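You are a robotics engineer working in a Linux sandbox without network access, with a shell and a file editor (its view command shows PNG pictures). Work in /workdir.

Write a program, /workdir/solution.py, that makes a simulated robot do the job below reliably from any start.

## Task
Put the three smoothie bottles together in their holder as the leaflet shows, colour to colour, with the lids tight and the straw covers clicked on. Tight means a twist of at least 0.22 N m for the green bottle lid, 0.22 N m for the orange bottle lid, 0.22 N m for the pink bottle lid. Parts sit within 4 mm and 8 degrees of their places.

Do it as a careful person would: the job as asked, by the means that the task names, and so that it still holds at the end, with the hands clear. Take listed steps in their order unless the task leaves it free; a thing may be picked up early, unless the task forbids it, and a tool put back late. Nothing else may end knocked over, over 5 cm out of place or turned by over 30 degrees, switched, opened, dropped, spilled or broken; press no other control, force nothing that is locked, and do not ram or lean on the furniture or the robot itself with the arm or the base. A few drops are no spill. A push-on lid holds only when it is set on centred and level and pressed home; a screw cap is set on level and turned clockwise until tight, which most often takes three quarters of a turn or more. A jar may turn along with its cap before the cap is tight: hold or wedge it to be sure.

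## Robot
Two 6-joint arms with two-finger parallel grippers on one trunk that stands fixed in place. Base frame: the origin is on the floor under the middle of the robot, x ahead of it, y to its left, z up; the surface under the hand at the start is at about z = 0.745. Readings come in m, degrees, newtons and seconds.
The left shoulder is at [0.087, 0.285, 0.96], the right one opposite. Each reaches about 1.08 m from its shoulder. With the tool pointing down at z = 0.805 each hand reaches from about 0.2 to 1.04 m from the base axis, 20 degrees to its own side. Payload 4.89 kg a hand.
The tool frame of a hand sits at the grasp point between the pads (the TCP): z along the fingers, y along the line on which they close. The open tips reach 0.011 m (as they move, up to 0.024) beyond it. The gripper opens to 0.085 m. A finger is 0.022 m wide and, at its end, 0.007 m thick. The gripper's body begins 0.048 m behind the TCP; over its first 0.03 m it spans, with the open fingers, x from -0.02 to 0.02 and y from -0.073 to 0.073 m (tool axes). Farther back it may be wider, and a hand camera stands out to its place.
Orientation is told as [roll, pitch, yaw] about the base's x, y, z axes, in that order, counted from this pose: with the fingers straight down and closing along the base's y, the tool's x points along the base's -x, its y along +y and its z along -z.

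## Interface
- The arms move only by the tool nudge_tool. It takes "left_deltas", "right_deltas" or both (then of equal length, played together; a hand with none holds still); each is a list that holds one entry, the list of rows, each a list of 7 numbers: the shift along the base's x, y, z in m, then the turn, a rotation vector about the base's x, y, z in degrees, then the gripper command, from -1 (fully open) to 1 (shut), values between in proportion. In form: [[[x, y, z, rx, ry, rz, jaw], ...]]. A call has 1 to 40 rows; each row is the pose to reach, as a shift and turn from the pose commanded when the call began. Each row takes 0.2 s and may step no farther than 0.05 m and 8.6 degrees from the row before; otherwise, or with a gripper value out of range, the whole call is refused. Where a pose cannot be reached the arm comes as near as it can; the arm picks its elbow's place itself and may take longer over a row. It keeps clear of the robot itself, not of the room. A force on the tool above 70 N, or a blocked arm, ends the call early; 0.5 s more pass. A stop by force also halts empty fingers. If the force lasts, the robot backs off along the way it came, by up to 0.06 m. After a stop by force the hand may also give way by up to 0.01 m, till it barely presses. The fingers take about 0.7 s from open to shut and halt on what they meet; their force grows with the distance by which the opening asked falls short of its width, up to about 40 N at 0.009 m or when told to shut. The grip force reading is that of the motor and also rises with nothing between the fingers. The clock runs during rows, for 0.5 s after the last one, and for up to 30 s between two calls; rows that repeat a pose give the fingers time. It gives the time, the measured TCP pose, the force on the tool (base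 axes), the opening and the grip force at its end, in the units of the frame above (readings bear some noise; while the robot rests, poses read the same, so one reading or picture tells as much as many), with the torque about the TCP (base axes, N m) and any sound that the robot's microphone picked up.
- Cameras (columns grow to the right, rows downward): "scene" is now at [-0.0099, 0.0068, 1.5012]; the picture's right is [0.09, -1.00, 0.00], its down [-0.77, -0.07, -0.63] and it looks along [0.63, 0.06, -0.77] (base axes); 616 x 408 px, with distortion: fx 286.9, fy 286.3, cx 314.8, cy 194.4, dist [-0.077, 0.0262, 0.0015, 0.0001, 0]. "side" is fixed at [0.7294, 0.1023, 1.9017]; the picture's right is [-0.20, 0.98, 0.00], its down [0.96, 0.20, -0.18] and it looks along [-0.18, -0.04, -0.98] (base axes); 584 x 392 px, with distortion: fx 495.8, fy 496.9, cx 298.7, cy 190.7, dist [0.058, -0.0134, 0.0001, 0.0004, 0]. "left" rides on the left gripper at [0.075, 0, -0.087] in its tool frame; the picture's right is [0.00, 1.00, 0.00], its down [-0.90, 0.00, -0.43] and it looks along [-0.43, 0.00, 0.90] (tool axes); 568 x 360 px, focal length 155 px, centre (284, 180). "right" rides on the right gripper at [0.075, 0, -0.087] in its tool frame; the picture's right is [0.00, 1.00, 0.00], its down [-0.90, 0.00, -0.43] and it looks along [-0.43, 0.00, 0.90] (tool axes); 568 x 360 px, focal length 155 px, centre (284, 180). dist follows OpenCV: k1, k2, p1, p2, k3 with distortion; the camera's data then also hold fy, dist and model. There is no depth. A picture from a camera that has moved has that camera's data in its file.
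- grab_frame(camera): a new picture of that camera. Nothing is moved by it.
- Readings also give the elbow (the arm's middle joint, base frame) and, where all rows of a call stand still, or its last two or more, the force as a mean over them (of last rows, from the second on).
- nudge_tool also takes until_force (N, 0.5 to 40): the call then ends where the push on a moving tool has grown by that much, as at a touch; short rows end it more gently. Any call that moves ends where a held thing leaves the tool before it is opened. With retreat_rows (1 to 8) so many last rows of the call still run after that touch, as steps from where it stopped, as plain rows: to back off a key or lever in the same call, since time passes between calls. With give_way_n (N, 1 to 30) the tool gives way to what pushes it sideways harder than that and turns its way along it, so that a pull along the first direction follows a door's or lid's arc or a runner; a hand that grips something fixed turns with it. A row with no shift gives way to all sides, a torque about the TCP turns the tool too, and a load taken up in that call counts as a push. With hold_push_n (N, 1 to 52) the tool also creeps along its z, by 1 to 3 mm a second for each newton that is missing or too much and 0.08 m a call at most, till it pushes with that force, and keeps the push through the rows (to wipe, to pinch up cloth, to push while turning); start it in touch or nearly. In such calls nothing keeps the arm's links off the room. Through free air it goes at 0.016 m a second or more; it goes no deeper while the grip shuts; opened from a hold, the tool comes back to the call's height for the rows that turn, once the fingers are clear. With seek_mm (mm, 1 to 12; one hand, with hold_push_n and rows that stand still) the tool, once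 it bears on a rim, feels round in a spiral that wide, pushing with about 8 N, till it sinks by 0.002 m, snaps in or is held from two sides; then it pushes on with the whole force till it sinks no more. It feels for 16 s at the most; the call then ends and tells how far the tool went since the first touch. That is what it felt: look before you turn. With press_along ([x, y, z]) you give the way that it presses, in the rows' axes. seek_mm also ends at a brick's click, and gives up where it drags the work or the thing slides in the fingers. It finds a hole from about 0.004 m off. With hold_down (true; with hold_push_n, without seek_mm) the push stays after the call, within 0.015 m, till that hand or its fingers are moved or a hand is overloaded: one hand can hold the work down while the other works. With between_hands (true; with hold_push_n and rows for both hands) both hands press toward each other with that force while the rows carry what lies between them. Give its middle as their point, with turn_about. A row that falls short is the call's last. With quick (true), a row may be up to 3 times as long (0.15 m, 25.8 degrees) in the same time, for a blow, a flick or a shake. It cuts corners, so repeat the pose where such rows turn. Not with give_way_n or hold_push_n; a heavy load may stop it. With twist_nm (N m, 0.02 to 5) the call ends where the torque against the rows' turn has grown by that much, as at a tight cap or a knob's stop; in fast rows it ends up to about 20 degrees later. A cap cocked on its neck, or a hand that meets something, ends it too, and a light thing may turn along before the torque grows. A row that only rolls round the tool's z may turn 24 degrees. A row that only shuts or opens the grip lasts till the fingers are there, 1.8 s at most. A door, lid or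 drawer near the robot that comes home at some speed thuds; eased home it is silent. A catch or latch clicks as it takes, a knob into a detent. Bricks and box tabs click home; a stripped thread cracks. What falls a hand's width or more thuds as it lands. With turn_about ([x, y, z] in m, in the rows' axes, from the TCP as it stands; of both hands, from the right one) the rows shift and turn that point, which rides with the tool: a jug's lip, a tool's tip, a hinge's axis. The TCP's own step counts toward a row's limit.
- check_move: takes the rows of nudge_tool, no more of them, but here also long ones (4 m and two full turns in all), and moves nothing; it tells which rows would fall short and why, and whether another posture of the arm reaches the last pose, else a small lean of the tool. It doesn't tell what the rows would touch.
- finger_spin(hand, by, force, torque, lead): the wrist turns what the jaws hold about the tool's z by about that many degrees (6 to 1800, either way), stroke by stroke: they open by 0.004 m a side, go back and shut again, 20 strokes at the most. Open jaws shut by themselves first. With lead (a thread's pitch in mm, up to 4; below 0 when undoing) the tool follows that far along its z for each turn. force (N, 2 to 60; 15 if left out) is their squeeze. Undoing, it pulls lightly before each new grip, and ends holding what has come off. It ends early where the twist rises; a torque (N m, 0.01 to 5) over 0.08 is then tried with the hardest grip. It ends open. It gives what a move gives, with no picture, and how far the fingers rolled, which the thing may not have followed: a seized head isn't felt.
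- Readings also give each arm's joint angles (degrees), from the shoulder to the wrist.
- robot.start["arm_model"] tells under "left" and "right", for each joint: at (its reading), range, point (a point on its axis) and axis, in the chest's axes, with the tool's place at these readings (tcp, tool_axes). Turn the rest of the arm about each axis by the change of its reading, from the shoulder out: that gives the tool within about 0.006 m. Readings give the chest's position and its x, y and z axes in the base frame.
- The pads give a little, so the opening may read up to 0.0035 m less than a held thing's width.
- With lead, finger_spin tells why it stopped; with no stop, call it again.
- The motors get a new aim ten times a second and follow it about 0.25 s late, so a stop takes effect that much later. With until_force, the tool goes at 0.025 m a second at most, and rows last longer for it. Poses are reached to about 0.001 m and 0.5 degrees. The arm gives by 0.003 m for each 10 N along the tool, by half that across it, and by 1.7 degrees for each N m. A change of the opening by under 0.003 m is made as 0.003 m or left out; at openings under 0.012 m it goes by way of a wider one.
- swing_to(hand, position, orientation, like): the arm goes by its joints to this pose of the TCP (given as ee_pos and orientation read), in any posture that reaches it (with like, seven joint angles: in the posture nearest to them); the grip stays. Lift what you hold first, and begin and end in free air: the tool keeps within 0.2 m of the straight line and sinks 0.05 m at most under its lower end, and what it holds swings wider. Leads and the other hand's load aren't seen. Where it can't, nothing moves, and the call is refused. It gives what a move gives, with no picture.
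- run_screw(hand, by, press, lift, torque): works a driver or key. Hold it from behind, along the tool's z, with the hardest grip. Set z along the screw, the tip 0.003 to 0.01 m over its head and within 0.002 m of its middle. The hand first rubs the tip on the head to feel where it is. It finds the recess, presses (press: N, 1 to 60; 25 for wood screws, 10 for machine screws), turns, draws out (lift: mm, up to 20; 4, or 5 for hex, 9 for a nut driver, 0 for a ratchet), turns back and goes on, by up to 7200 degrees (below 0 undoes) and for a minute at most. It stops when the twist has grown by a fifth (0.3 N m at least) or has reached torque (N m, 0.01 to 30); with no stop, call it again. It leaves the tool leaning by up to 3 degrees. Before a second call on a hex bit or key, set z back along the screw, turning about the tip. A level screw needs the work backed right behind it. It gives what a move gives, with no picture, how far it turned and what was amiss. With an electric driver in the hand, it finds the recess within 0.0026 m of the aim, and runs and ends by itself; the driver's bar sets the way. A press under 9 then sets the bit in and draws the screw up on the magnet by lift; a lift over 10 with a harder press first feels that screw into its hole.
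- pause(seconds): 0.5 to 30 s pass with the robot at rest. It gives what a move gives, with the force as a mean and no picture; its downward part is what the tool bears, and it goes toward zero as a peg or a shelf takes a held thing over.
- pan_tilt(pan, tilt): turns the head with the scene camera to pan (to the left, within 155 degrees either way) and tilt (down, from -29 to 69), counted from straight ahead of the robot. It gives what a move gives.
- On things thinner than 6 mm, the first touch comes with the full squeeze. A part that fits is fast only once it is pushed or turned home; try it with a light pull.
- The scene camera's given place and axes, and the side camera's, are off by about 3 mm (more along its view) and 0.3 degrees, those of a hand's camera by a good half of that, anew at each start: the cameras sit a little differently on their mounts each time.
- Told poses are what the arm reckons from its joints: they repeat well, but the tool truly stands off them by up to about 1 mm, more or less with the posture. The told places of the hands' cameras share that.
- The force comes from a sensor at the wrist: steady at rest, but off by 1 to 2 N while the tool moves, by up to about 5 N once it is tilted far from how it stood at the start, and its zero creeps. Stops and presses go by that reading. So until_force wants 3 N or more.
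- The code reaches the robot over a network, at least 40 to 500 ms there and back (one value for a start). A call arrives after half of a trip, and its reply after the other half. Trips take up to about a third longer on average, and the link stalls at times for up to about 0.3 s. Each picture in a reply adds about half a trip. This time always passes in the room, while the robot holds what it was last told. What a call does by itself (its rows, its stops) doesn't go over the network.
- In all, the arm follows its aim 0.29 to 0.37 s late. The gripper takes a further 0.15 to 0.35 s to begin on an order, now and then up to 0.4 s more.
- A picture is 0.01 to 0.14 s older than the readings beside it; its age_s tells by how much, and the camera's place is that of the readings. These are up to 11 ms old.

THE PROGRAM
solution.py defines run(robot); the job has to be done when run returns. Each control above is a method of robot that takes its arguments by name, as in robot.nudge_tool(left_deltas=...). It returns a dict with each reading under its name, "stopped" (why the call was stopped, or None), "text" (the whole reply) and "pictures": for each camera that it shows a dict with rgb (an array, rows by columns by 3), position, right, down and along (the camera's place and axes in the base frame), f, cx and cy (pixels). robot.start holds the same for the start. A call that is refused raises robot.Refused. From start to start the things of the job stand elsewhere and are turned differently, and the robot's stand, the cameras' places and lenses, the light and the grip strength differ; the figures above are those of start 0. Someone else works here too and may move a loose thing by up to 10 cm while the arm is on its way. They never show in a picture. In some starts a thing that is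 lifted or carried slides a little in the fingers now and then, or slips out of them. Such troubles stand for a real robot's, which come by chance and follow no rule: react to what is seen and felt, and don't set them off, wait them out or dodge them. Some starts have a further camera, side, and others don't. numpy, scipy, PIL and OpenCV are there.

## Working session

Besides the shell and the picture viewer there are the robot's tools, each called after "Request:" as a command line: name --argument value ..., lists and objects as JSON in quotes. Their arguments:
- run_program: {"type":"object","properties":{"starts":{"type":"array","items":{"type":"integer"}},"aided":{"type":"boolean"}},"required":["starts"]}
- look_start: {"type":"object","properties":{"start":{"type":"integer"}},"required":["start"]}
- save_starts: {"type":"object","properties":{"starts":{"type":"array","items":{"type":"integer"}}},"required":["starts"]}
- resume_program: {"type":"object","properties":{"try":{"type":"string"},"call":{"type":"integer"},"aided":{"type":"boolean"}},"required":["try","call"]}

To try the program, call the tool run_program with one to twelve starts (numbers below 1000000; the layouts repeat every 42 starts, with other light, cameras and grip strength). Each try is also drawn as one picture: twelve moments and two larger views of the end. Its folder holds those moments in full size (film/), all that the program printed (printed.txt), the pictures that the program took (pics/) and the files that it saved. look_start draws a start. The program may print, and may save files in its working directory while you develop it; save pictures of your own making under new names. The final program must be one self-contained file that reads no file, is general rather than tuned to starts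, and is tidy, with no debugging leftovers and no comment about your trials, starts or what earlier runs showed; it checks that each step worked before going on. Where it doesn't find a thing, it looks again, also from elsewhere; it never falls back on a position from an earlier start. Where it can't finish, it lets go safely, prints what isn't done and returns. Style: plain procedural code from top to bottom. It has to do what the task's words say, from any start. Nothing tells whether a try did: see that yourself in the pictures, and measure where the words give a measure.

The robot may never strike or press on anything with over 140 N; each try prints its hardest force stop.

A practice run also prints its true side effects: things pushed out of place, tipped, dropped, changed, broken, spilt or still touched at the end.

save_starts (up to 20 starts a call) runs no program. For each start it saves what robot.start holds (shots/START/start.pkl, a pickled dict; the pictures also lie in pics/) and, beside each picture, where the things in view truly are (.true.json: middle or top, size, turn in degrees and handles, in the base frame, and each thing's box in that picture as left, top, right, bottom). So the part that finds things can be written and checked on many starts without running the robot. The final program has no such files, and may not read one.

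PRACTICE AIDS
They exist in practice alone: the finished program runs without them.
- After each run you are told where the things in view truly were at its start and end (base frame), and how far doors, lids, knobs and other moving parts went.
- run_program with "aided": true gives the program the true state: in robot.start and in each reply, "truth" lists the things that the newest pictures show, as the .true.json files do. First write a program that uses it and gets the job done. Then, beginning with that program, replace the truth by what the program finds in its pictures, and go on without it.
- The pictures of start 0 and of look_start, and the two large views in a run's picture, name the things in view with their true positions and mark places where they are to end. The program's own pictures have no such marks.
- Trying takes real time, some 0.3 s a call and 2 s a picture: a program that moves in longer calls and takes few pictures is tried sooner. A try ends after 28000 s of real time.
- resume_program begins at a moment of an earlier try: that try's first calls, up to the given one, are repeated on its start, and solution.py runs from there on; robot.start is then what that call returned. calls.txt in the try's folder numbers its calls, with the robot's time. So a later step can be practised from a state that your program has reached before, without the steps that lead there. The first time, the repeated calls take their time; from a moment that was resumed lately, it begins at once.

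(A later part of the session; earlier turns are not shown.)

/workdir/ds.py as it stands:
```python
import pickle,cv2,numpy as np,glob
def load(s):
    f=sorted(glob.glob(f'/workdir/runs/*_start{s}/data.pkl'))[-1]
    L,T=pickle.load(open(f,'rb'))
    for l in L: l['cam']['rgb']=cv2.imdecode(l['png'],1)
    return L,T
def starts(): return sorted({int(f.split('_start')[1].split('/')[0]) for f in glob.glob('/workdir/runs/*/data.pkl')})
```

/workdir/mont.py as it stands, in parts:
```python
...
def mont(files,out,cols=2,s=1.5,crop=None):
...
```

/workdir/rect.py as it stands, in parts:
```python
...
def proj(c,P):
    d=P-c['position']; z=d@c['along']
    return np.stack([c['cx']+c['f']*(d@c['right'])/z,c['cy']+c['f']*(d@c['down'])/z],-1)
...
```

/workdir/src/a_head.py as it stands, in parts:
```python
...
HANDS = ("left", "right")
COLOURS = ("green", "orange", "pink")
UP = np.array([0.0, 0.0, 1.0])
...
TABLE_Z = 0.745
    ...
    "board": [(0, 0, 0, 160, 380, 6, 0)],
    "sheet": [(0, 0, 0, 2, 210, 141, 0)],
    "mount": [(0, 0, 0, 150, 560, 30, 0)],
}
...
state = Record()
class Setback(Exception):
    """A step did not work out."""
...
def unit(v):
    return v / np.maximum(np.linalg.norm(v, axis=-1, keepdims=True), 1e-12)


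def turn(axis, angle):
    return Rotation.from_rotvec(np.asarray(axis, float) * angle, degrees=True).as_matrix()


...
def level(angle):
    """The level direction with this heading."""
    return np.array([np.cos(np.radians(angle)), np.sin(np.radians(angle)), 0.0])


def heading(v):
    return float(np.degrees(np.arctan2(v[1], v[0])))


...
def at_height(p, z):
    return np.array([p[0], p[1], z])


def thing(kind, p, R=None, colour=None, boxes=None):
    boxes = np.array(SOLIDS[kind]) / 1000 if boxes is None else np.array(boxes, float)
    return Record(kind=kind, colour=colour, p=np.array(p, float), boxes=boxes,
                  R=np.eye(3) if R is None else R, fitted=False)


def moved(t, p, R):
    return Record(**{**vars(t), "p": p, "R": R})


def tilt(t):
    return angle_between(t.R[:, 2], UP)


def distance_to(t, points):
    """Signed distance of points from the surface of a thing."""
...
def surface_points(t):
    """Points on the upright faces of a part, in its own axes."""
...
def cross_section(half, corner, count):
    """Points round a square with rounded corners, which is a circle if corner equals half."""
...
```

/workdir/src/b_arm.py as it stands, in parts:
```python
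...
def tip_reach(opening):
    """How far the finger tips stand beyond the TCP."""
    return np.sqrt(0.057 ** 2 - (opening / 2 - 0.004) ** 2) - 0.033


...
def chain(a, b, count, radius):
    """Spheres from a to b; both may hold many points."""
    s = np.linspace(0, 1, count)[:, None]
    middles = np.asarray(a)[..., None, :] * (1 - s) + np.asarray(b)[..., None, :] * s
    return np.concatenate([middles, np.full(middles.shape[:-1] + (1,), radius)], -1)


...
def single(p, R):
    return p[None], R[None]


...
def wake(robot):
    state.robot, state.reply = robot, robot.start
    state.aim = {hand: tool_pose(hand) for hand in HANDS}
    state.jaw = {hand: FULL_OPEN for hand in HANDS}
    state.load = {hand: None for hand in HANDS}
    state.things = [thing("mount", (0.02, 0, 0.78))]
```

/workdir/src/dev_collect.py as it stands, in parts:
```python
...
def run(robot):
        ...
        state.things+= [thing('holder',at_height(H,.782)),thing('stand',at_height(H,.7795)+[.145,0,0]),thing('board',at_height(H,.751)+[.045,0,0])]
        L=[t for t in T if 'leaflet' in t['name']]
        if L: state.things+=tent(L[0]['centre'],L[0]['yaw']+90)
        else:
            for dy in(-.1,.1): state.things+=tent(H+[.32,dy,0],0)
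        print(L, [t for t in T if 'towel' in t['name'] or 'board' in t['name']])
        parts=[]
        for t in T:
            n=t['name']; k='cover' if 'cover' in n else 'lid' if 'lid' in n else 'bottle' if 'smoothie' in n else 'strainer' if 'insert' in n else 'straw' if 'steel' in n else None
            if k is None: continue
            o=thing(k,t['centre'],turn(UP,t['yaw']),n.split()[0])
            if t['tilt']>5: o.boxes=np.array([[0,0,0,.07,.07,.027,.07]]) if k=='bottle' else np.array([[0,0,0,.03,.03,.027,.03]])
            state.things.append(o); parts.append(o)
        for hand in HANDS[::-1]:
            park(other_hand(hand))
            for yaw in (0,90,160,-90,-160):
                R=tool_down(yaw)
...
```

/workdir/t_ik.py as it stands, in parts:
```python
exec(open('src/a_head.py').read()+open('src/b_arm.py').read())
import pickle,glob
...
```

View /workdir/v/a.jpg

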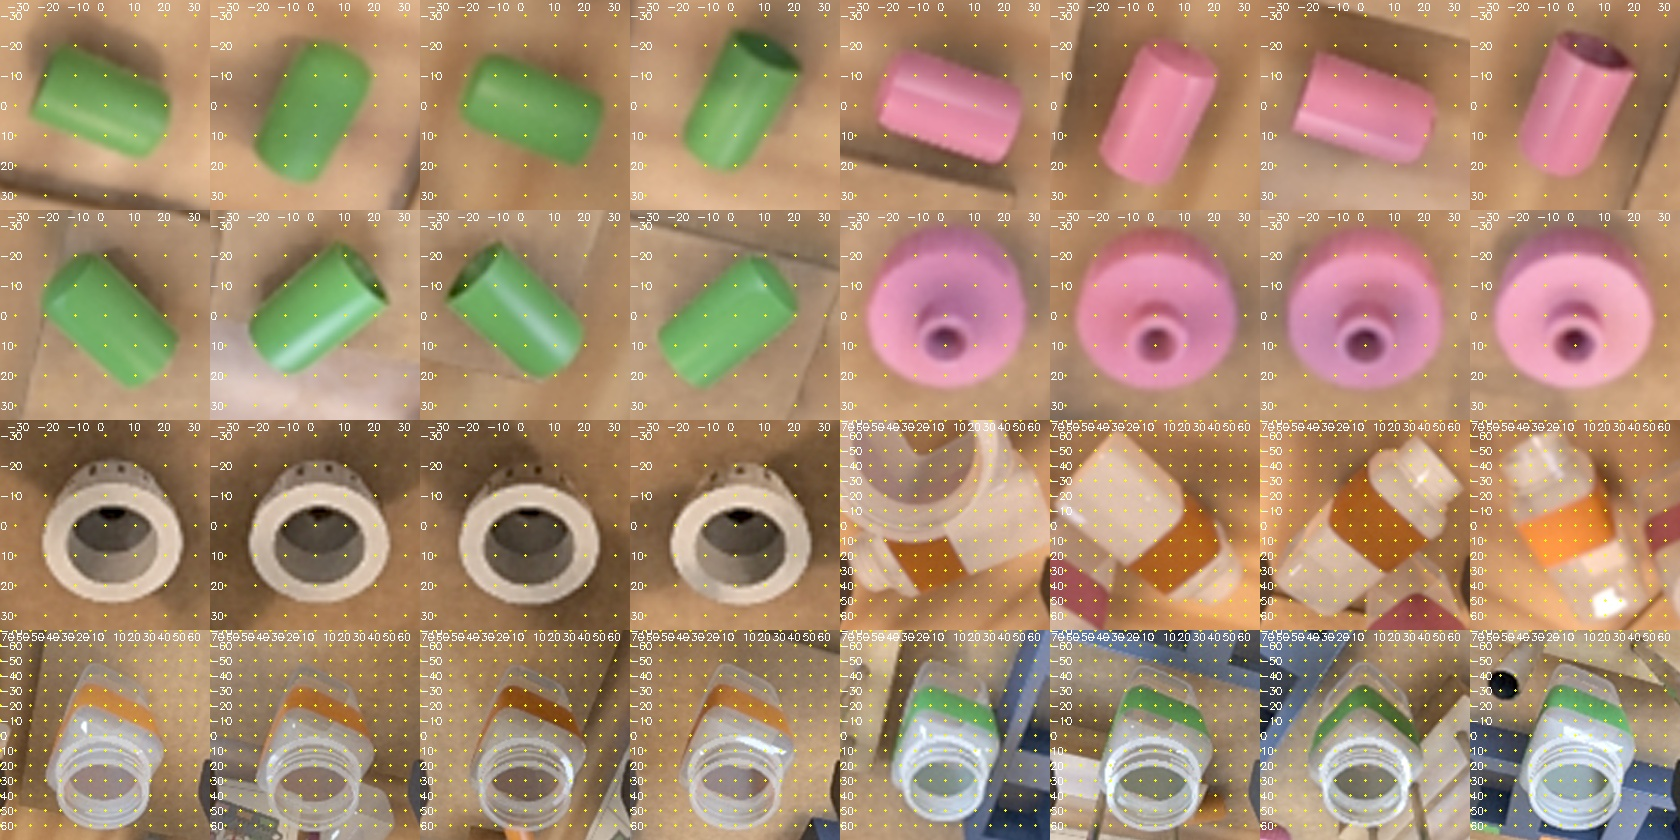

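```bash
cd /workdir; cat > src/c_sight.py <<'E'
# ---------------------------------------------------------------- seeing

SHADES = ("green", "orange", "pink", "pale", "blue", "dark")
COMPASS = np.array([level(a)[:2] for a in np.arange(16) * 22.5 + 5], np.float32)


def ring(half, z, corner=None, x=0, y=0):
    points = cross_section(half, half if corner is None else corner, 20) + (x, y)
    return np.column_stack([points, np.full(20, z)])


def corners(xs, ys, zs):
    return np.array([(x, y, z) for x in xs for y in ys for z in zs], float)


def outlines_of(kind, colour):
    """What a thing looks like: convex shapes (mm), each with its shade, weight and the way it faces."""
    flat = np.zeros(3)
    if kind == "bottle":
        band = corners((26.5,), (-25, 25), (-6, 28))
        return [*[(band @ turn(UP, a).T, colour, 1, level(a)) for a in (0, 90, 180, 270)],
                (np.vstack([ring(27, -61, 8), ring(27, 32, 8)]), "pale", 0.7, flat),
                (np.vstack([ring(22, 44), ring(21, 62)]), "pale", 0.7, flat),
                (ring(18, 62), "dark", 0.7, UP)]
    if kind == "strainer":
        return [(np.vstack([ring(21, 7), ring(21, 15)]), "pale", 1, flat),
                (np.vstack([ring(17, -15), ring(17, 7)]), "pale", 0.7, flat),
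                (ring(14, 15), "dark", 0.7, UP)]
    if kind == "lid":
        return [(np.vstack([ring(26, -18), ring(26, 6.5)]), colour, 1, flat),
                (np.vstack([ring(9, 6.5), ring(9, 18)]), colour, 0.3, flat),
                (ring(5.5, 18), "dark", 2, UP), (ring(22, -18), "dark", 0.5, -UP)]
    if kind == "cover":
        return [(np.vstack([ring(13.5, -22), ring(13.2, 20)]), colour, 1, flat),
                (ring(12, -22), "dark", 1, -UP)]
    if kind == "holder":
        shapes = [(corners((-38.5, 38.5), (-123.5, 123.5), (-25, 25)), "blue", 0.5, flat)]
        for name, y in zip(COLOURS, (85, 0, -85)):
            shapes.append((corners((-38, -30), (y - 25, y + 25), (25,)), name, 1, UP))
            shapes.append((corners((-28, 28), (y - 28, y + 28), (25,)), "dark", 0.5, UP))
        return shapes
    if kind == "leaflet":
        return [(np.vstack([corners((-96,), (-210, 210), (-132,)), corners((0,), (-210, 210), (132,))]),
                 "pale", 1, flat)]
    return [(np.vstack([ring(4, 0), ring(4, 84)]), "dark", 1, flat), (ring(3.5, 84), "dark", 1, UP)]


def looks(kind, colour):
    """The outlines of a thing as arrays."""
    if (kind, colour) not in state.looks:
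        points, shades, weights, facings = zip(*outlines_of(kind, colour))
        state.looks[kind, colour] = Record(
            points=np.array([np.resize(p, (40, 3)) / 1000 for p in points], np.float32),
            layers=np.array([SHADES.index(s) for s in shades]), weights=np.array(weights), facings=np.array(facings))
    return state.looks[kind, colour]


def project(view, points):
    local = (points - view.p) @ view.R
    return view.centre + view.f * local[..., :2] / np.maximum(local[..., 2:], 0.01)


def sample(view, layer, pixels):
    """The shades at these pixels; not a number where nothing can be seen."""
    rows, columns = view.size
    x = np.clip(pixels[..., 0], 0, columns - 1).astype(np.float32)
    y = (np.clip(pixels[..., 1], 0, rows - 1) + layer * rows).astype(np.float32)
    flat = x.shape[0], -1
    return cv2.remap(view.shades, x.reshape(flat), y.reshape(flat), cv2.INTER_LINEAR).reshape(x.shape)


def finger_mask(view, opening):
    """Where the gripper hides the room."""
    h, tip = opening / 2, tip_reach(opening)
    mask = np.zeros(view.size, np.uint8)
    for side in (-1, 1):
        pad = corners((-0.012, 0.012), (h - 0.001, h + 0.009), (tip + 0.001, tip - 0.04))
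        links = np.vstack([corners((-0.015, 0.019), (h + 0.002, h + 0.024), (tip - 0.036,)),
                           corners((0.02,), (0.008, 0.075), (-0.07, -0.10))])
        palm = corners((-0.02, 0.02), (0, 0.03), (-0.047, -0.10))
        for shape in (pad, links, palm):
            pixels = project(view, view.tool[0] + (shape * (1, side, 1)) @ view.tool[1].T)
            cv2.fillConvexPoly(mask, cv2.convexHull(np.round(pixels).astype(np.int32)), 1)
    return mask > 0


def make_view(hand, picture, tool, opening):
    """A picture as layers that tell how much each pixel is of each shade, judged against the wood."""
    view = Record(hand=hand, tool=tool, p=picture["position"] + tool[1] @ state.camera_shift[hand],
                  R=np.column_stack([picture["right"], picture["down"], picture["along"]]), f=picture["f"],
                  centre=np.array([picture["cx"], picture["cy"]]) - 0.5, size=picture["rgb"].shape[:2])
    hidden = finger_mask(view, opening)
    hidden[[0, -1]] = hidden[:, [0, -1]] = True
    rgb = cv2.GaussianBlur(picture["rgb"].astype(np.float32), (0, 0), 0.6)
    red, green, blue = np.moveaxis(np.log(rgb + 8), -1, 0)
    table = project(view, corners(np.linspace(0.45, 0.8, 20), np.linspace(-0.6, 0.6, 60), (TABLE_Z,)))
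    x, y = np.clip(np.round(table).astype(int), 0, np.array(view.size[::-1]) - 1).T
    x, y = x[~hidden[y, x]], y[~hidden[y, x]]
    if len(x) > 300:
        warmth = red[y, x] - blue[y, x]
        wood = warmth > np.percentile(warmth, 80) - 0.3
        state.wood[hand].append(np.median([(red - green)[y, x][wood], (green - blue)[y, x][wood]], axis=1))
    u0, v0 = np.median(state.wood[hand], axis=0)
    u, v = red - green - u0, green - blue - v0
    glare = 0.2 * np.clip((rgb[..., 0] - 200) / 55, 0, 1)
    plain = np.clip((0.55 - np.abs(u - v)) / 0.25, 0, 1)
    lit = np.clip((rgb.max(-1) - 25) / 30, 0, 1)
    layers = [(v - u - 0.25) / 0.55 * np.clip(-u / 0.25, 0, 1),
              (u + v + glare - 0.15) / 0.3 * np.clip((u + glare + 0.05) / 0.15, 0, 1) * np.clip((v + 0.1) / 0.1, 0, 1),
              (u - v - 0.2) / 0.45,
              (-u - v - 0.1) / 0.35 * plain * lit,
              (-u - v - 0.3) / 0.5 * plain]
    layers = np.array([*np.clip(layers, 0, 1), -np.log(rgb.mean(-1) + 8) / 0.6], np.float32)
    layers[:, hidden] = np.nan
    view.shades = layers.reshape(-1, view.size[1])
    return view


def match(t, p, R, views, reach):
    """For each of many poses of a thing, how long its outlines show in the views, and how long they are."""
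    model = looks(t.kind, t.colour)
    points = (model.points.reshape(-1, 3) @ R.swapaxes(1, 2) + p[:, None]).reshape(len(p), -1, 40, 3)
    facings = model.facings @ R.swapaxes(1, 2)
    along = np.array([1 / 6, 1 / 2, 5 / 6], np.float32)[:, None]
    depth = np.array([0.6, 1.0, 1.4], np.float32)[:, None]
    shown = length = 0
    for view in views:
        pixels = project(view, points).astype(np.float32)
        hull = np.take_along_axis(pixels, (COMPASS @ pixels.swapaxes(2, 3)).argmax(-1)[..., None], 2)
        sides = np.roll(hull, -1, 2) - hull
        lengths = np.hypot(sides[..., 0], sides[..., 1])
        out = max(1.2, reach * view.f / np.linalg.norm(t.p - view.p)) * sides[..., ::-1] * (1, -1)
        out = (out / (lengths[..., None] + 1e-6))[..., None, :] * depth
        on_edge = hull[..., None, :] + sides[..., None, :] * along
        layers = model.layers[:, None, None]
        step = np.clip(sample(view, layers, on_edge - out) - sample(view, layers, on_edge + out), -1, 1)
        toward = (facings * unit(view.p - points[:, :, :20].mean(2))).sum(-1)
        weights = model.weights * np.where(model.facings.any(1), np.clip(toward / 0.25, 0, 1), 1)
        weights = (weights[..., None] * lengths)[..., None] / 3
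        shown = shown + np.nansum(step * weights, axis=(1, 2, 3))
        length = length + (np.isfinite(step) * weights).sum((1, 2, 3))
    return shown, length


def refine(t, views, shift, swing, rounds=12):
    """Fit the pose of a thing to the views by a narrowing random search.

    shift and swing give the first spread along and about the three axes.
    """
    random = np.random.default_rng(0)
    p, R = t.p, t.R
    for scale in np.geomspace(1, min(1, 0.0005 / np.max(shift)), rounds):
        steps = random.normal(size=(32, 6)) * scale
        steps = np.concatenate([steps, -steps]) * np.concatenate([np.ones(3) * shift, np.ones(3) * swing])
        turns = Rotation.from_rotvec(steps[:, 3:], degrees=True).as_matrix()
        shown, length = match(t, p + steps[:, :3], turns @ R, views, scale * np.max(shift))
        best = steps[np.argsort(0.15 * length - shown)[:8]].mean(0)
        p, R = p + best[:3], turn(best[3:], 1) @ R
    return judged(moved(t, p, R), views)


def judged(t, views):
    """The thing with its merit, for comparing fits to the same views, and the share of it that shows."""
    shown, length = match(t, *single(t.p, t.R), views, 0.002)
    t.merit, t.share = shown[0] - 0.15 * length[0], shown[0] / max(length[0], 30)
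    return t
E
python - <<'E'
import re
s=open('/workdir/src/b_arm.py').read()
s=s.replace('''    state.things = [thing("mount", (0.02, 0, 0.78))]''','''    state.things = [thing("mount", (0.02, 0, 0.78))]
    state.camera_shift = {hand: np.zeros(3) for hand in HANDS}
    state.wood = {hand: [] for hand in HANDS}
    state.looks = {}''')
open('/workdir/src/b_arm.py','w').write(s)
E
cat > sv.py <<'E'
# offline access to the solution's functions
import os; os.environ['OMP_NUM_THREADS']='1'; os.environ['OPENBLAS_NUM_THREADS']='1'
from ds import *
import time
for n in ('a_head','b_arm','c_sight'): exec(compile(open(f'/workdir/src/{n}.py').read(),n,'exec'))
cv2.setNumThreads(1)
def fresh():
    state.camera_shift={h:np.zeros(3) for h in HANDS}; state.wood={h:[] for h in HANDS}; state.looks={}; state.things=[]
def mv(l):
    v=make_view(l['hand'],l['cam'],l['pose'],l['opening']); v.rgb=l['cam']['rgb']; return v
def kind_of(n): return 'cover' if 'cover' in n else 'lid' if 'lid' in n else 'bottle' if 'smoothie' in n else 'strainer' if 'insert' in n else 'straw' if 'steel' in n else None
def draw(v,things,im=None,s=1):
    im=cv2.resize(v.rgb[:,:,::-1],None,fx=s,fy=s,interpolation=cv2.INTER_CUBIC) if im is None else im
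    for t in things:
        m=looks(t.kind,t.colour)
        for pts,f in zip(m.points,m.facings):
            P=pts@t.R.T+t.p
            if f.any() and (t.R@f)@(v.p-P.mean(0))<0: continue
            q=((project(v,P)+.5)*s-.5)*16
            cv2.polylines(im,[cv2.convexHull(q.astype(np.int32))],True,(255,255,0),1,cv2.LINE_AA,4)
    return im
def crop(v,things,p,r=.05,size=200):
    c=project(v,p); k=size/(2*r*v.f/np.linalg.norm(p-v.p)); im=draw(v,things,s=k)
    return cv2.getRectSubPix(im,(size,size),tuple(map(float,(c+.5)*k)))
E
cat > t1.py <<'E'
from sv import *; from mont import mont
ims=[]
for s,idx in((0,(2,6)),(2,(2,6)),(3,(2,6)),(1,(3,7))):
    L,T=load(s); fresh(); V=[mv(l) for l in L[:8]]
    for i in idx:
        v=V[i]; S=v.shades.reshape(6,360,568)
        im=S[0,...,None]*[0,255,0]+S[1,...,None]*[0,140,255]+S[2,...,None]*[200,0,255]+S[3,...,None]*[150,150,150]+S[4,...,None]*[120,-100,-100]
        im=np.clip(im,0,255); im[np.isnan(im)]=(v.rgb[:,:,::-1]*.7+60)[np.isnan(im)]; ims.append(im.astype(np.uint8))
    print(state.wood)
mont(ims,'v/a.jpg',3,1.0)
E
python t1.py | cut -c1-400
```

```text
{'left': [array([0.4241557 , 0.47840023], dtype=float32), array([0.43113756, 0.48898697], dtype=float32), array([0.4256134 , 0.48806524], dtype=float32), array([0.4239602 , 0.48785353], dtype=float32)], 'right': [array([0.36309624, 0.44034672], dtype=float32), array([0.35110188, 0.42477512], dtype=float32), array([0.36174345, 0.45257378], dtype=float32), array([0.37191582, 0.45041132], dtype=float
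{'left': [array([0.2860775, 0.3478279], dtype=float32), array([0.30726385, 0.3925333 ], dtype=float32), array([0.29640436, 0.3851925 ], dtype=float32), array([0.28943586, 0.3684535 ], dtype=float32)], 'right': [array([0.29923844, 0.3424704 ], dtype=float32), array([0.2532754, 0.3079567], dtype=float32), array([0.33111525, 0.39351225], dtype=float32), array([0.36900425, 0.43962574], dtype=float32)]
{'left': [array([0.37028003, 0.4896388 ], dtype=float32), array([0.36960936, 0.48212337], dtype=float32), array([0.37226892, 0.5011802 ], dtype=float32), array([0.36714673, 0.49539948], dtype=float32)], 'right': [array([0.34187412, 0.5107317 ], dtype=float32), array([0.3417282, 0.5037117], dtype=float32), array([0.34697604, 0.518687  ], dtype=float32), array([0.34530258, 0.5177951 ], dtype=float32
{'left': [array([0.33617353, 0.41249394], dtype=float32), array([0.3604064 , 0.43947577], dtype=float32), array([0.33449173, 0.41706848], dtype=float32), array([0.32764482, 0.41244507], dtype=float32)], 'right': [array([0.33288932, 0.37090302], dtype=float32), array([0.3268633 , 0.37927628], dtype=float32), array([0.3444984 , 0.40290046], dtype=float32), array([0.34655666, 0.4018998 ], dtype=float
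```

View /workdir/v/a.jpg

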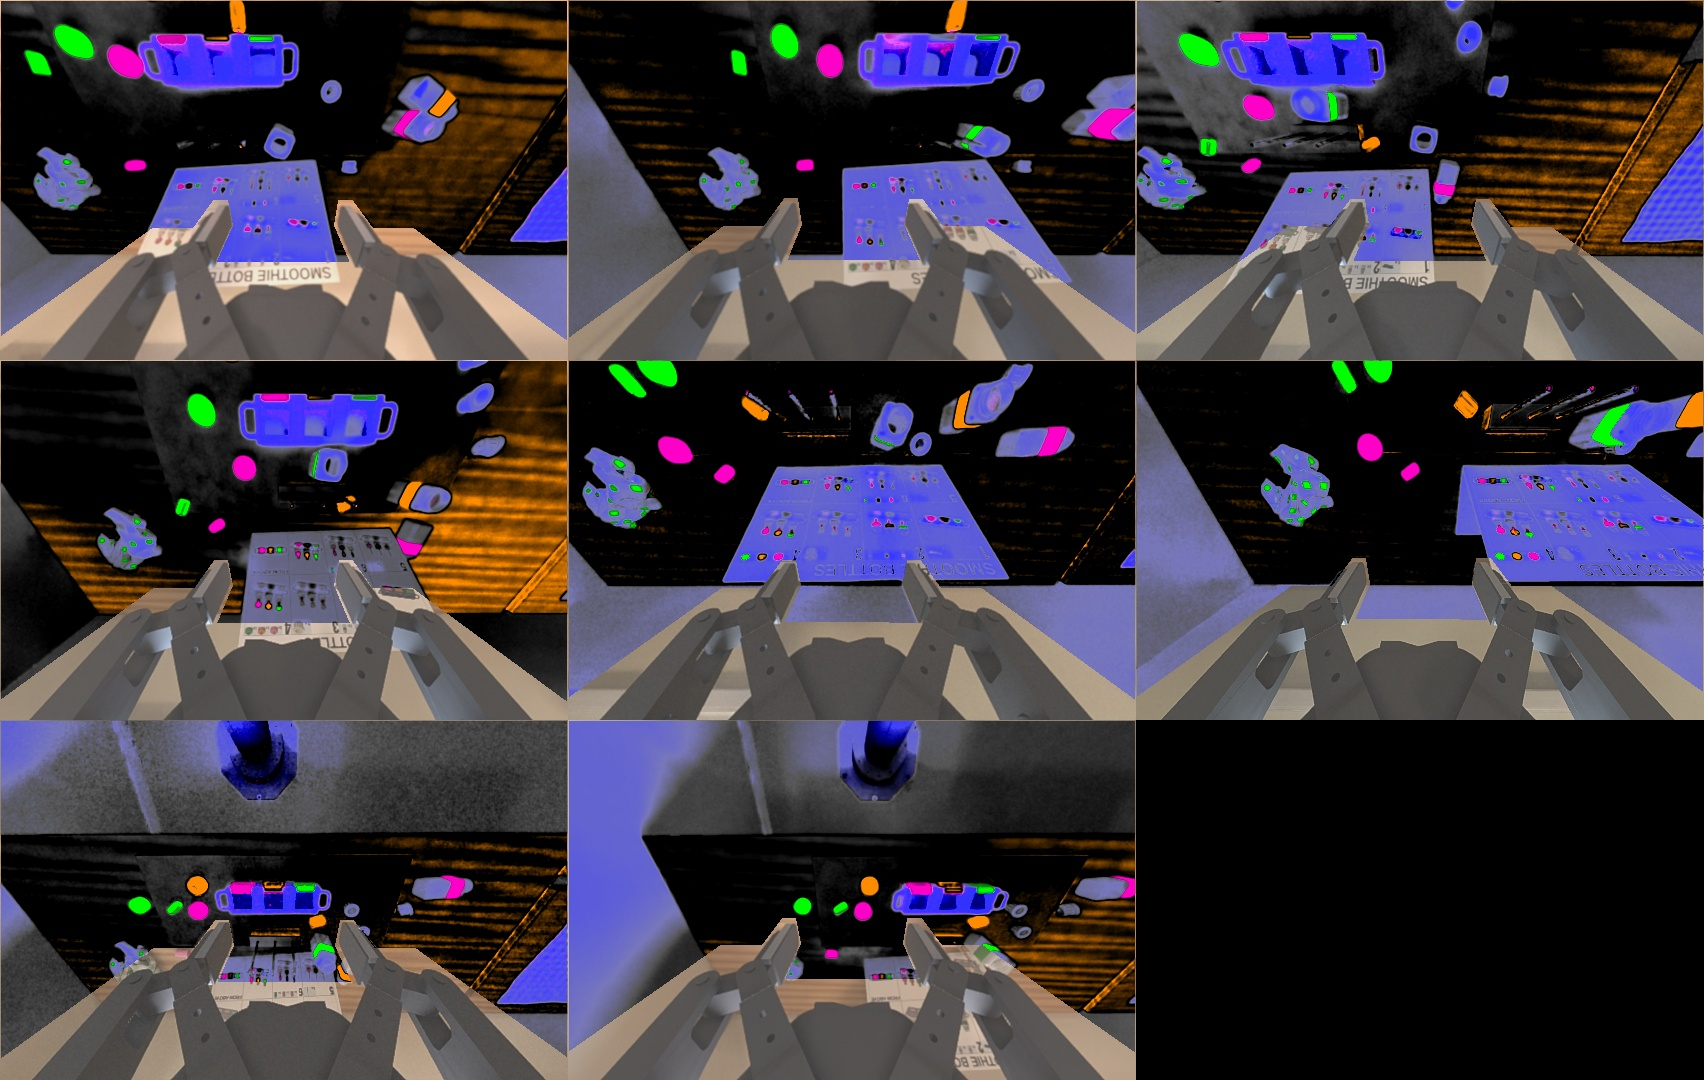

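```bash
cd /workdir; python - <<'E'
s=open('src/c_sight.py').read()
a=s.index('def finger_mask'); b=s.index('def match(')
s=s[:a]+'''def finger_mask(view, opening):
    """Where the gripper hides the room."""
    h, tip = opening / 2, tip_reach(opening)
    pad = corners((-0.012, 0.012), (h - 0.001, h + 0.009), (tip + 0.001, tip - 0.04))
    links = np.vstack([corners((-0.012, 0.016), (h + 0.002, h + 0.022), (tip - 0.042,)),
                       corners((0.018,), (0.008, 0.066), (-0.075, -0.10))])
    palm = corners((-0.004, 0.02), (0, 0.03), (-0.048, -0.10))
    mask = np.zeros(view.size, np.uint8)
    for side in (-1, 1):
        for shape in (pad, links, palm):
            pixels = project(view, view.tool[0] + (shape * (1, side, 1)) @ view.tool[1].T)
            cv2.fillConvexPoly(mask, cv2.convexHull(np.round(pixels).astype(np.int32)), 1)
    return mask > 0


def wood_tint(view, tint, hidden):
    """The tint that bare wood would have at each pixel."""
    outline = project(view, corners(np.linspace(*state.table[0], 30), np.linspace(*state.table[1], 30), (TABLE_Z,)))
    table = np.zeros(view.size, np.uint8)
    cv2.fillConvexPoly(table, cv2.convexHull(np.clip(outline, -3000, 3000).astype(np.int32)), 1)
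    table = (table > 0) & ~hidden
    warmth = tint.sum(-1)
    wood = table & (np.abs(tint[..., 0] - tint[..., 1] + 0.07) < 0.25)
    if wood.sum() < 2000:
        raise Setback("the camera sees no table")
    usual = np.median(tint[wood & (warmth > np.percentile(warmth[wood], 80) - 0.3)], axis=0)
    wood &= np.abs(warmth - usual.sum()) < 0.3
    sums = cv2.blur(cv2.blur(np.dstack([tint * wood[..., None], wood]).astype(np.float32), (61, 61)), (41, 41))
    return (sums[..., :2] + 0.03 * usual) / (sums[..., 2:] + 0.03)


def make_view(hand, picture, tool, opening):
    """A picture as layers that tell how much each pixel is of each shade, judged against the wood."""
    view = Record(hand=hand, tool=tool, p=picture["position"] + tool[1] @ state.camera_shift[hand],
                  R=np.column_stack([picture["right"], picture["down"], picture["along"]]), f=picture["f"],
                  centre=np.array([picture["cx"], picture["cy"]]) - 0.5, size=picture["rgb"].shape[:2])
    hidden = finger_mask(view, opening)
    hidden[[0, -1]] = hidden[:, [0, -1]] = True
    rgb = cv2.GaussianBlur(picture["rgb"].astype(np.float32), (0, 0), 0.6)
    tint = -np.diff(np.log(rgb + 8), axis=-1)
    u, v = np.moveaxis(tint - wood_tint(view, tint, hidden | (rgb[..., 0] < 60)), -1, 0)
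    glare = 0.15 * np.clip((rgb[..., 0] - 200) / 55, 0, 1)
    plain = np.clip((0.55 - np.abs(u - v)) / 0.25, 0, 1)
    lit = np.clip((rgb.max(-1) - 25) / 30, 0, 1)
    layers = [(v - u - 0.25) / 0.55 * np.clip(-u / 0.25, 0, 1),
              (u + v + glare - 0.13) / 0.3 * np.clip((u + glare + 0.05) / 0.15, 0, 1) * np.clip(v / 0.1 + 1, 0, 1),
              (u - v - 0.2) / 0.45 * np.clip(u / 0.15 + 1, 0, 1),
              (-u - v - 0.07) / 0.35 * plain * lit,
              (-u - v - 0.2) / 0.6 * plain]
    layers = np.array([*np.clip(layers, 0, 1), -np.log(rgb.mean(-1) + 8) / 0.6], np.float32)
    layers[:, hidden] = np.nan
    view.shades = layers.reshape(-1, view.size[1])
    return view


'''+s[b:]
open('src/c_sight.py','w').write(s)
s=open('src/b_arm.py').read()
s=s.replace('state.wood = {hand: [] for hand in HANDS}','state.table = (0.4, 0.9), (-0.6, 0.6)')
open('src/b_arm.py','w').write(s)
s=open('sv.py').read()
s=s.replace("def fresh():","def fresh(T=None):").replace("state.wood={h:[] for h in HANDS};","state.table=(.4,.9),(-.6,.6);").replace("def mv(l):","""    if T:
        H=np.mean([t['centre'] for t in T if 'steel' in t['name']],0)-[.145,0,0]; state.table=(H[0]-.15,H[0]+.55),(H[1]-.8,H[1]+.8); return at_height(H,.782)
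def mv(l):""")
open('sv.py','w').write(s)
E
sed -i 's/fresh();/fresh(T);/; s/    print(state.wood)//; s/V=\[mv(l) for l in L\[:8\]\]/V=[mv(l) for l in L[:8]]+[mv(l) for l in L if l["tag"].startswith("orange")]/; s/((0,(2,6)),(2,(2,6)),(3,(2,6)),(1,(3,7)))/((0,(2,8,12)),(2,(6,8,13)),(1,(3,9,13)))/' t1.py; python t1.py
```

```text
(no output)
```

View /workdir/v/a.jpg

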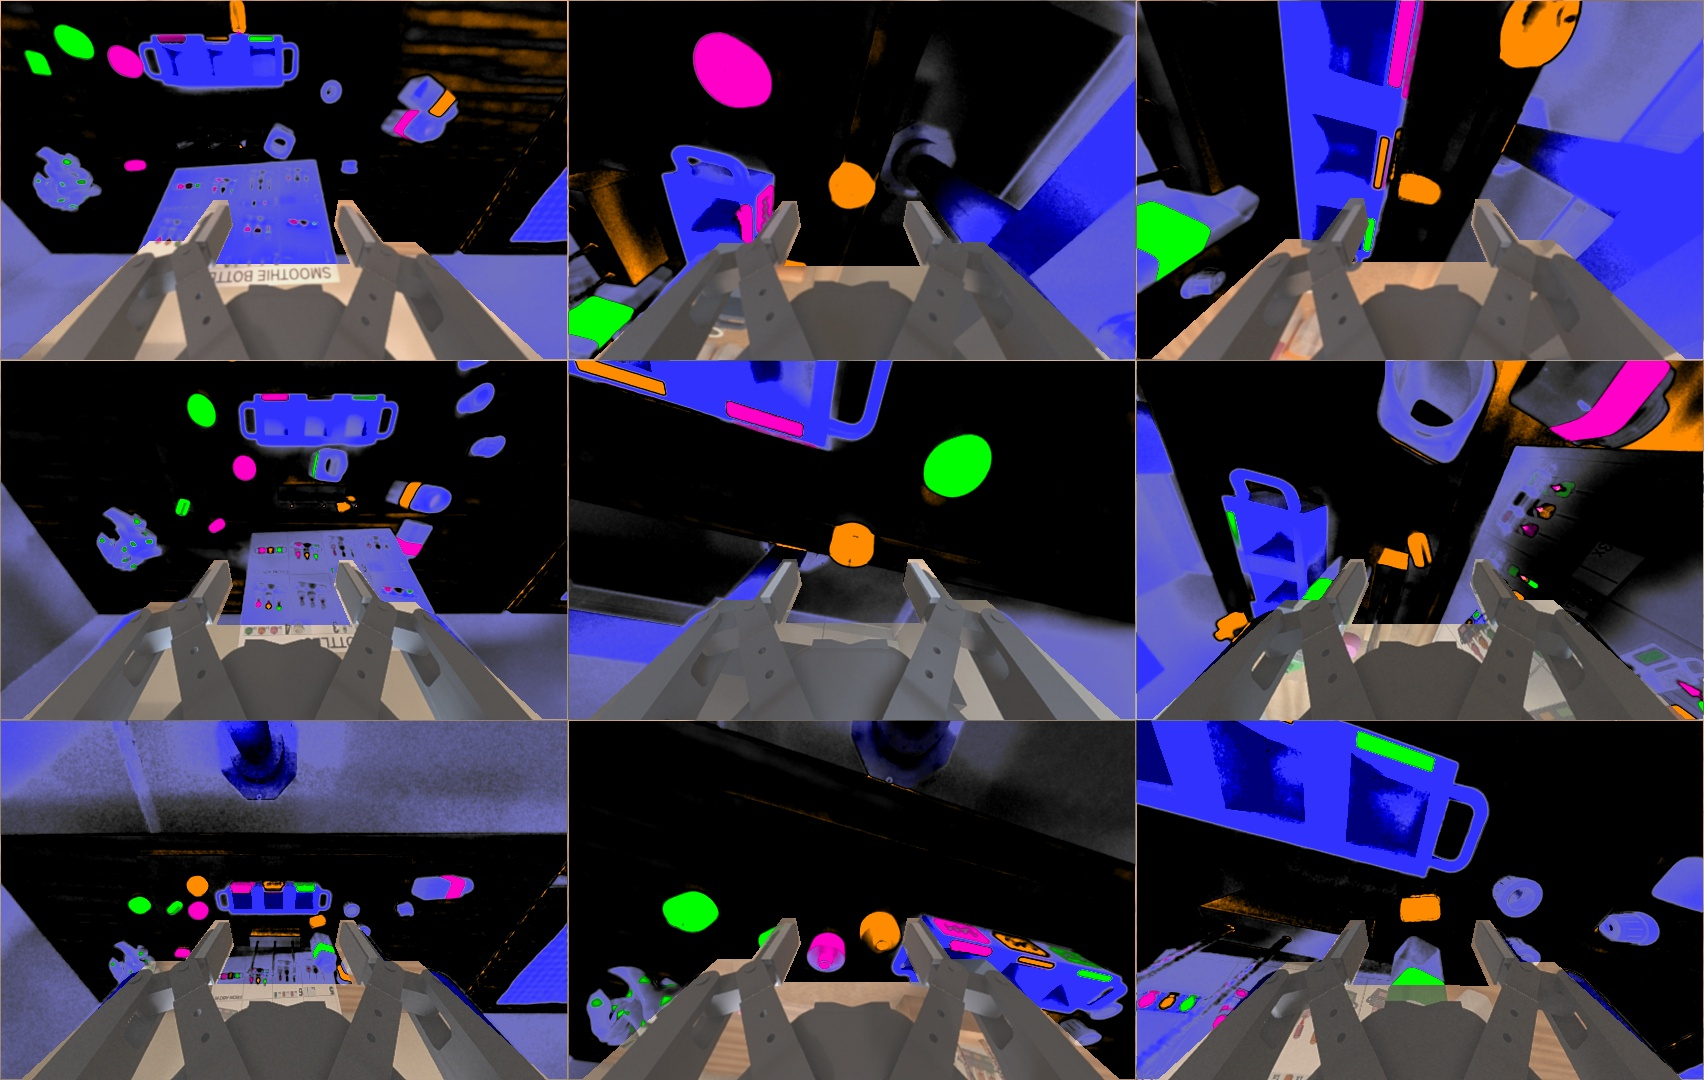

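```bash
cd /workdir; python - <<'E'
s=open('src/c_sight.py').read()
a=s.index('    outline = project(view, corners(np.linspace'); b=s.index('    warmth = tint.sum(-1)')
s=s[:a]+'''    rows, columns = np.indices(view.size)
    rays = np.dstack([columns - view.centre[0], rows - view.centre[1], np.full(view.size, view.f)]) @ view.R.T
    spots = view.p[:2] + rays[..., :2] * (view.p[2] - TABLE_Z) / np.maximum(-rays[..., 2:], 1e-3)
    table = ((spots > state.table[0]) & (spots < state.table[1])).all(-1) & ~hidden
    for t in state.things:
        if t.kind == "leaflet":
            table &= ~silhouette(view, t)
'''+s[b:]
s=s.replace('''    palm = corners((-0.004, 0.02), (0, 0.03), (-0.048, -0.10))
    mask = np.zeros(view.size, np.uint8)
    for side in (-1, 1):
        for shape in (pad, links, palm):
            pixels = project(view, view.tool[0] + (shape * (1, side, 1)) @ view.tool[1].T)
            cv2.fillConvexPoly(mask, cv2.convexHull(np.round(pixels).astype(np.int32)), 1)
    return mask > 0
''','''    palm = corners((-0.004, 0.012), (0, 0.03), (-0.048, -0.10))
    return covered(view, [view.tool[0] + (shape * (1, side, 1)) @ view.tool[1].T
                          for shape in (pad, links, palm) for side in (-1, 1)])


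def silhouette(view, t):
    return covered(view, looks(t.kind, t.colour).points @ t.R.T + t.p)
''')
s=s.replace('''def finger_mask(''','''def covered(view, shapes):
    """The pixels that convex shapes cover, each given by its corners."""
    mask = np.zeros(view.size, np.uint8)
    for shape in shapes:
        points = chain(shape[:, None], shape[None], 9, 0)[..., :3].reshape(-1, 3)
        points = points[(points - view.p) @ view.R[:, 2] > 0.01]
        if len(points):
            cv2.fillConvexPoly(mask, cv2.convexHull(np.round(project(view, points)).astype(np.int32)), 1)
    return mask > 0


def finger_mask(''')
s+='''

def floor_z(points):
    """The height of the table or the board under these points."""
    on_board = distance_to(state.board, points * (1, 1, 0) + (0, 0, state.board.p[2])) < 0
    return np.where(on_board, TABLE_Z + 0.012, TABLE_Z)


def rested(t):
    """The thing, lowered or raised till it rests on the table or the board."""
    points = surface_points(t) @ t.R.T + t.p
    return moved(t, t.p + UP * (floor_z(points) - points[:, 2]).max(), t.R)


def find_near(kind, colour, spot, views, spread):
    """The best fit of a part near a spot, in any of the ways that it may stand or lie."""
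    random = np.random.default_rng(0)
    fits = []
    for lean in STANCES[kind]:
        t = rested(thing(kind, spot, turn((0, 1, 0), lean), colour))
        count = 160 if lean else 80
        R = Rotation.from_rotvec(np.outer(np.linspace(0, 360, count), UP), degrees=True).as_matrix() @ t.R
        p = t.p + random.normal(size=(count, 3)) * (spread, spread, 0.003) - R[:, :, 2] * (1, 1, 0) * MARK[kind]
        shown, length = match(t, p, R, views, 0.008)
        best = np.argmax(shown - 0.15 * length)
        fits.append(refine(moved(t, p[best], R[best]), views, (0.006, 0.006, 0.003), (5, 5, 12), 7))
    best = max(fits, key=lambda t: t.merit)
    flipped = moved(best, best.p + 2 * MARK[kind] * best.R[:, 2], best.R * (1, -1, -1))
    fits = [refine(t, views, 0.003, 7) for t in (best, flipped)]
    return max(fits, key=lambda t: t.merit)
'''
s=s.replace('''COMPASS =''','''STANCES = {"bottle": (0, 90), "strainer": (0, 79), "lid": (0, 145), "cover": (0, 90)}
MARK = {"bottle": 0.011, "strainer": 0.004, "lid": -0.005, "cover": 0.0}  # middle of the coloured part
COMPASS =''')
open('src/c_sight.py','w').write(s)
s=open('src/b_arm.py').read()
s=s.replace('state.table = (0.4, 0.9), (-0.6, 0.6)','state.table = (0.4, -0.6), (0.9, 0.6)')
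open('src/b_arm.py','w').write(s)
s=open('src/a_head.py').read()
s=s.replace('''    "sheet": [(0, 0, 0, 2, 210, 141, 0)],
''','''    "leaflet": [(0, 0, z, 96 * (0.59 - z / 265), 210, 22, 0) for z in range(-110, 111, 44)],
    "wall": [(0, 0, 0, 1500, 50, 1500, 0)],
''')
open('src/a_head.py','w').write(s)
s=open('sv.py').read()
s=s.replace("state.table=(.4,.9),(-.6,.6);","state.table=(.4,-.6),(.9,.6);").replace("state.table=(H[0]-.15,H[0]+.55),(H[1]-.8,H[1]+.8);","state.table=(H[0]-.15,H[1]-.8),(H[0]+.55,H[1]+.8); state.board=thing('board',at_height(H,.751)+[.045,0,0]); state.things=[thing('leaflet',t['centre'],turn(UP,t['yaw']+90)) for t in T if 'leaflet' in t['name']];")
open('sv.py','w').write(s)
E
cat > t2.py <<'E'
from sv import *; from mont import mont; import sys
ims=[]
for s in map(int,sys.argv[1:]):
    L,T=load(s); fresh(T); rng=np.random.default_rng(s)
    for tag in dict.fromkeys(l['tag'] for l in L if ' ' in l['tag']):
        ll=[l for l in L if l['tag']==tag]; V=[mv(l) for l in ll]
        c,k,x,y=tag.split(); 
        tt=[t for t in ll[-1]['truth'] if kind_of(t['name'])==k and (k=='strainer' or c in t['name'])]
        if not tt: continue
        t=min(tt,key=lambda t:np.hypot(t['centre'][0]-float(x),t['centre'][1]-float(y)))
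        t0=time.time(); f=find_near(k,None if k=='strainer' else c,np.array(t['centre'])+rng.normal(size=3)*.004,V,.006)
        print(s,c[:6].ljust(6),k.ljust(8),len(V),((f.p-t['centre'])*1000).round(1),'tilt %.0f/%d'%(tilt(f),t['tilt']),'yaw %.0f'%((heading(f.R[:,0])-t['yaw']+45)%90-45) if k=='bottle' and t['tilt']==0 else '','share %.2f %.1fs'%(f.share,time.time()-t0))
        ims+=[crop(v,[f],f.p,.075 if k=='bottle' else .04,130) for v in (V*4)[:3]]
mont(ims,'v/a.jpg',12,1.0)
E
python t2.py 0 2
```

```text
0 green  cover    4 [ 0.6 -0.5  0. ] tilt 90/90  share 0.86 0.1s
0 green  lid      4 [ 0.5 -0.2 -0.5] tilt 1/0  share 0.76 0.2s
0 pink   cover    4 [0.1 0.6 1.8] tilt 91/90  share 0.77 0.1s
0 pink   lid      4 [ 0.5 -0.   0.2] tilt 0/0  share 0.80 0.2s
0 orange lid      4 [ 0.2 -0.3 -1.1] tilt 16/17  share 0.74 0.2s
0 orange cover    4 [0.8 1.7 4. ] tilt 95/90  share 0.57 0.1s
0 green  bottle   4 [0.3 0.3 3.5] tilt 1/0 yaw -2 share 0.34 0.4s
0 strain strainer 4 [0.  0.8 4.6] tilt 0/0  share 0.61 0.2s
0 strain strainer 4 [0.2 0.5 4.7] tilt 79/79  share 0.50 0.2s
0 strain strainer 4 [-0.2  0.8  5.8] tilt 2/0  share 0.55 0.2s
0 pink   bottle   4 [0.7 1.2 4.5] tilt 1/0 yaw -2 share 0.37 0.4s
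0 orange bottle   4 [-0.2  1.6  1.9] tilt 89/90  share 0.36 0.4s
2 green  cover    4 [-1.2  0.   0. ] tilt 92/90  share 0.82 0.1s
2 pink   cover    4 [-0.9  0.3  0.1] tilt 91/90  share 0.84 0.1s
2 green  lid      4 [-0.8  0.1 -1.5] tilt 2/0  share 0.76 0.2s
2 orange lid      4 [-0.5  0.  -0.9] tilt 14/17  share 0.76 0.2s
2 pink   lid      4 [-1.  -0.  -1.1] tilt 1/0  share 0.78 0.2s
2 green  bottle   4 [ 0.7 -1.  -0.2] tilt 1/0 yaw 0 share 0.38 0.3s
2 orange cover    4 [ 0.9 -2.   1.3] tilt 88/90  share 0.72 0.1s
2 orange bottle   4 [ 0.6 -0.4 -0.1] tilt 0/0 yaw 1 share 0.38 0.4s
2 strain strainer 4 [ 0.4 -1.1  1.4] tilt 2/0  share 0.49 0.2s
2 pink   bottle   3 [ 1.9 -1.2  0.1] tilt 89/90  share 0.43 0.3s
2 strain strainer 4 [ 0.5 -0.7  1.5] tilt 2/0  share 0.45 0.2s
2 strain strainer 4 [ 1.4 -0.4  1.9] tilt 79/79  share 0.41 0.2s
```

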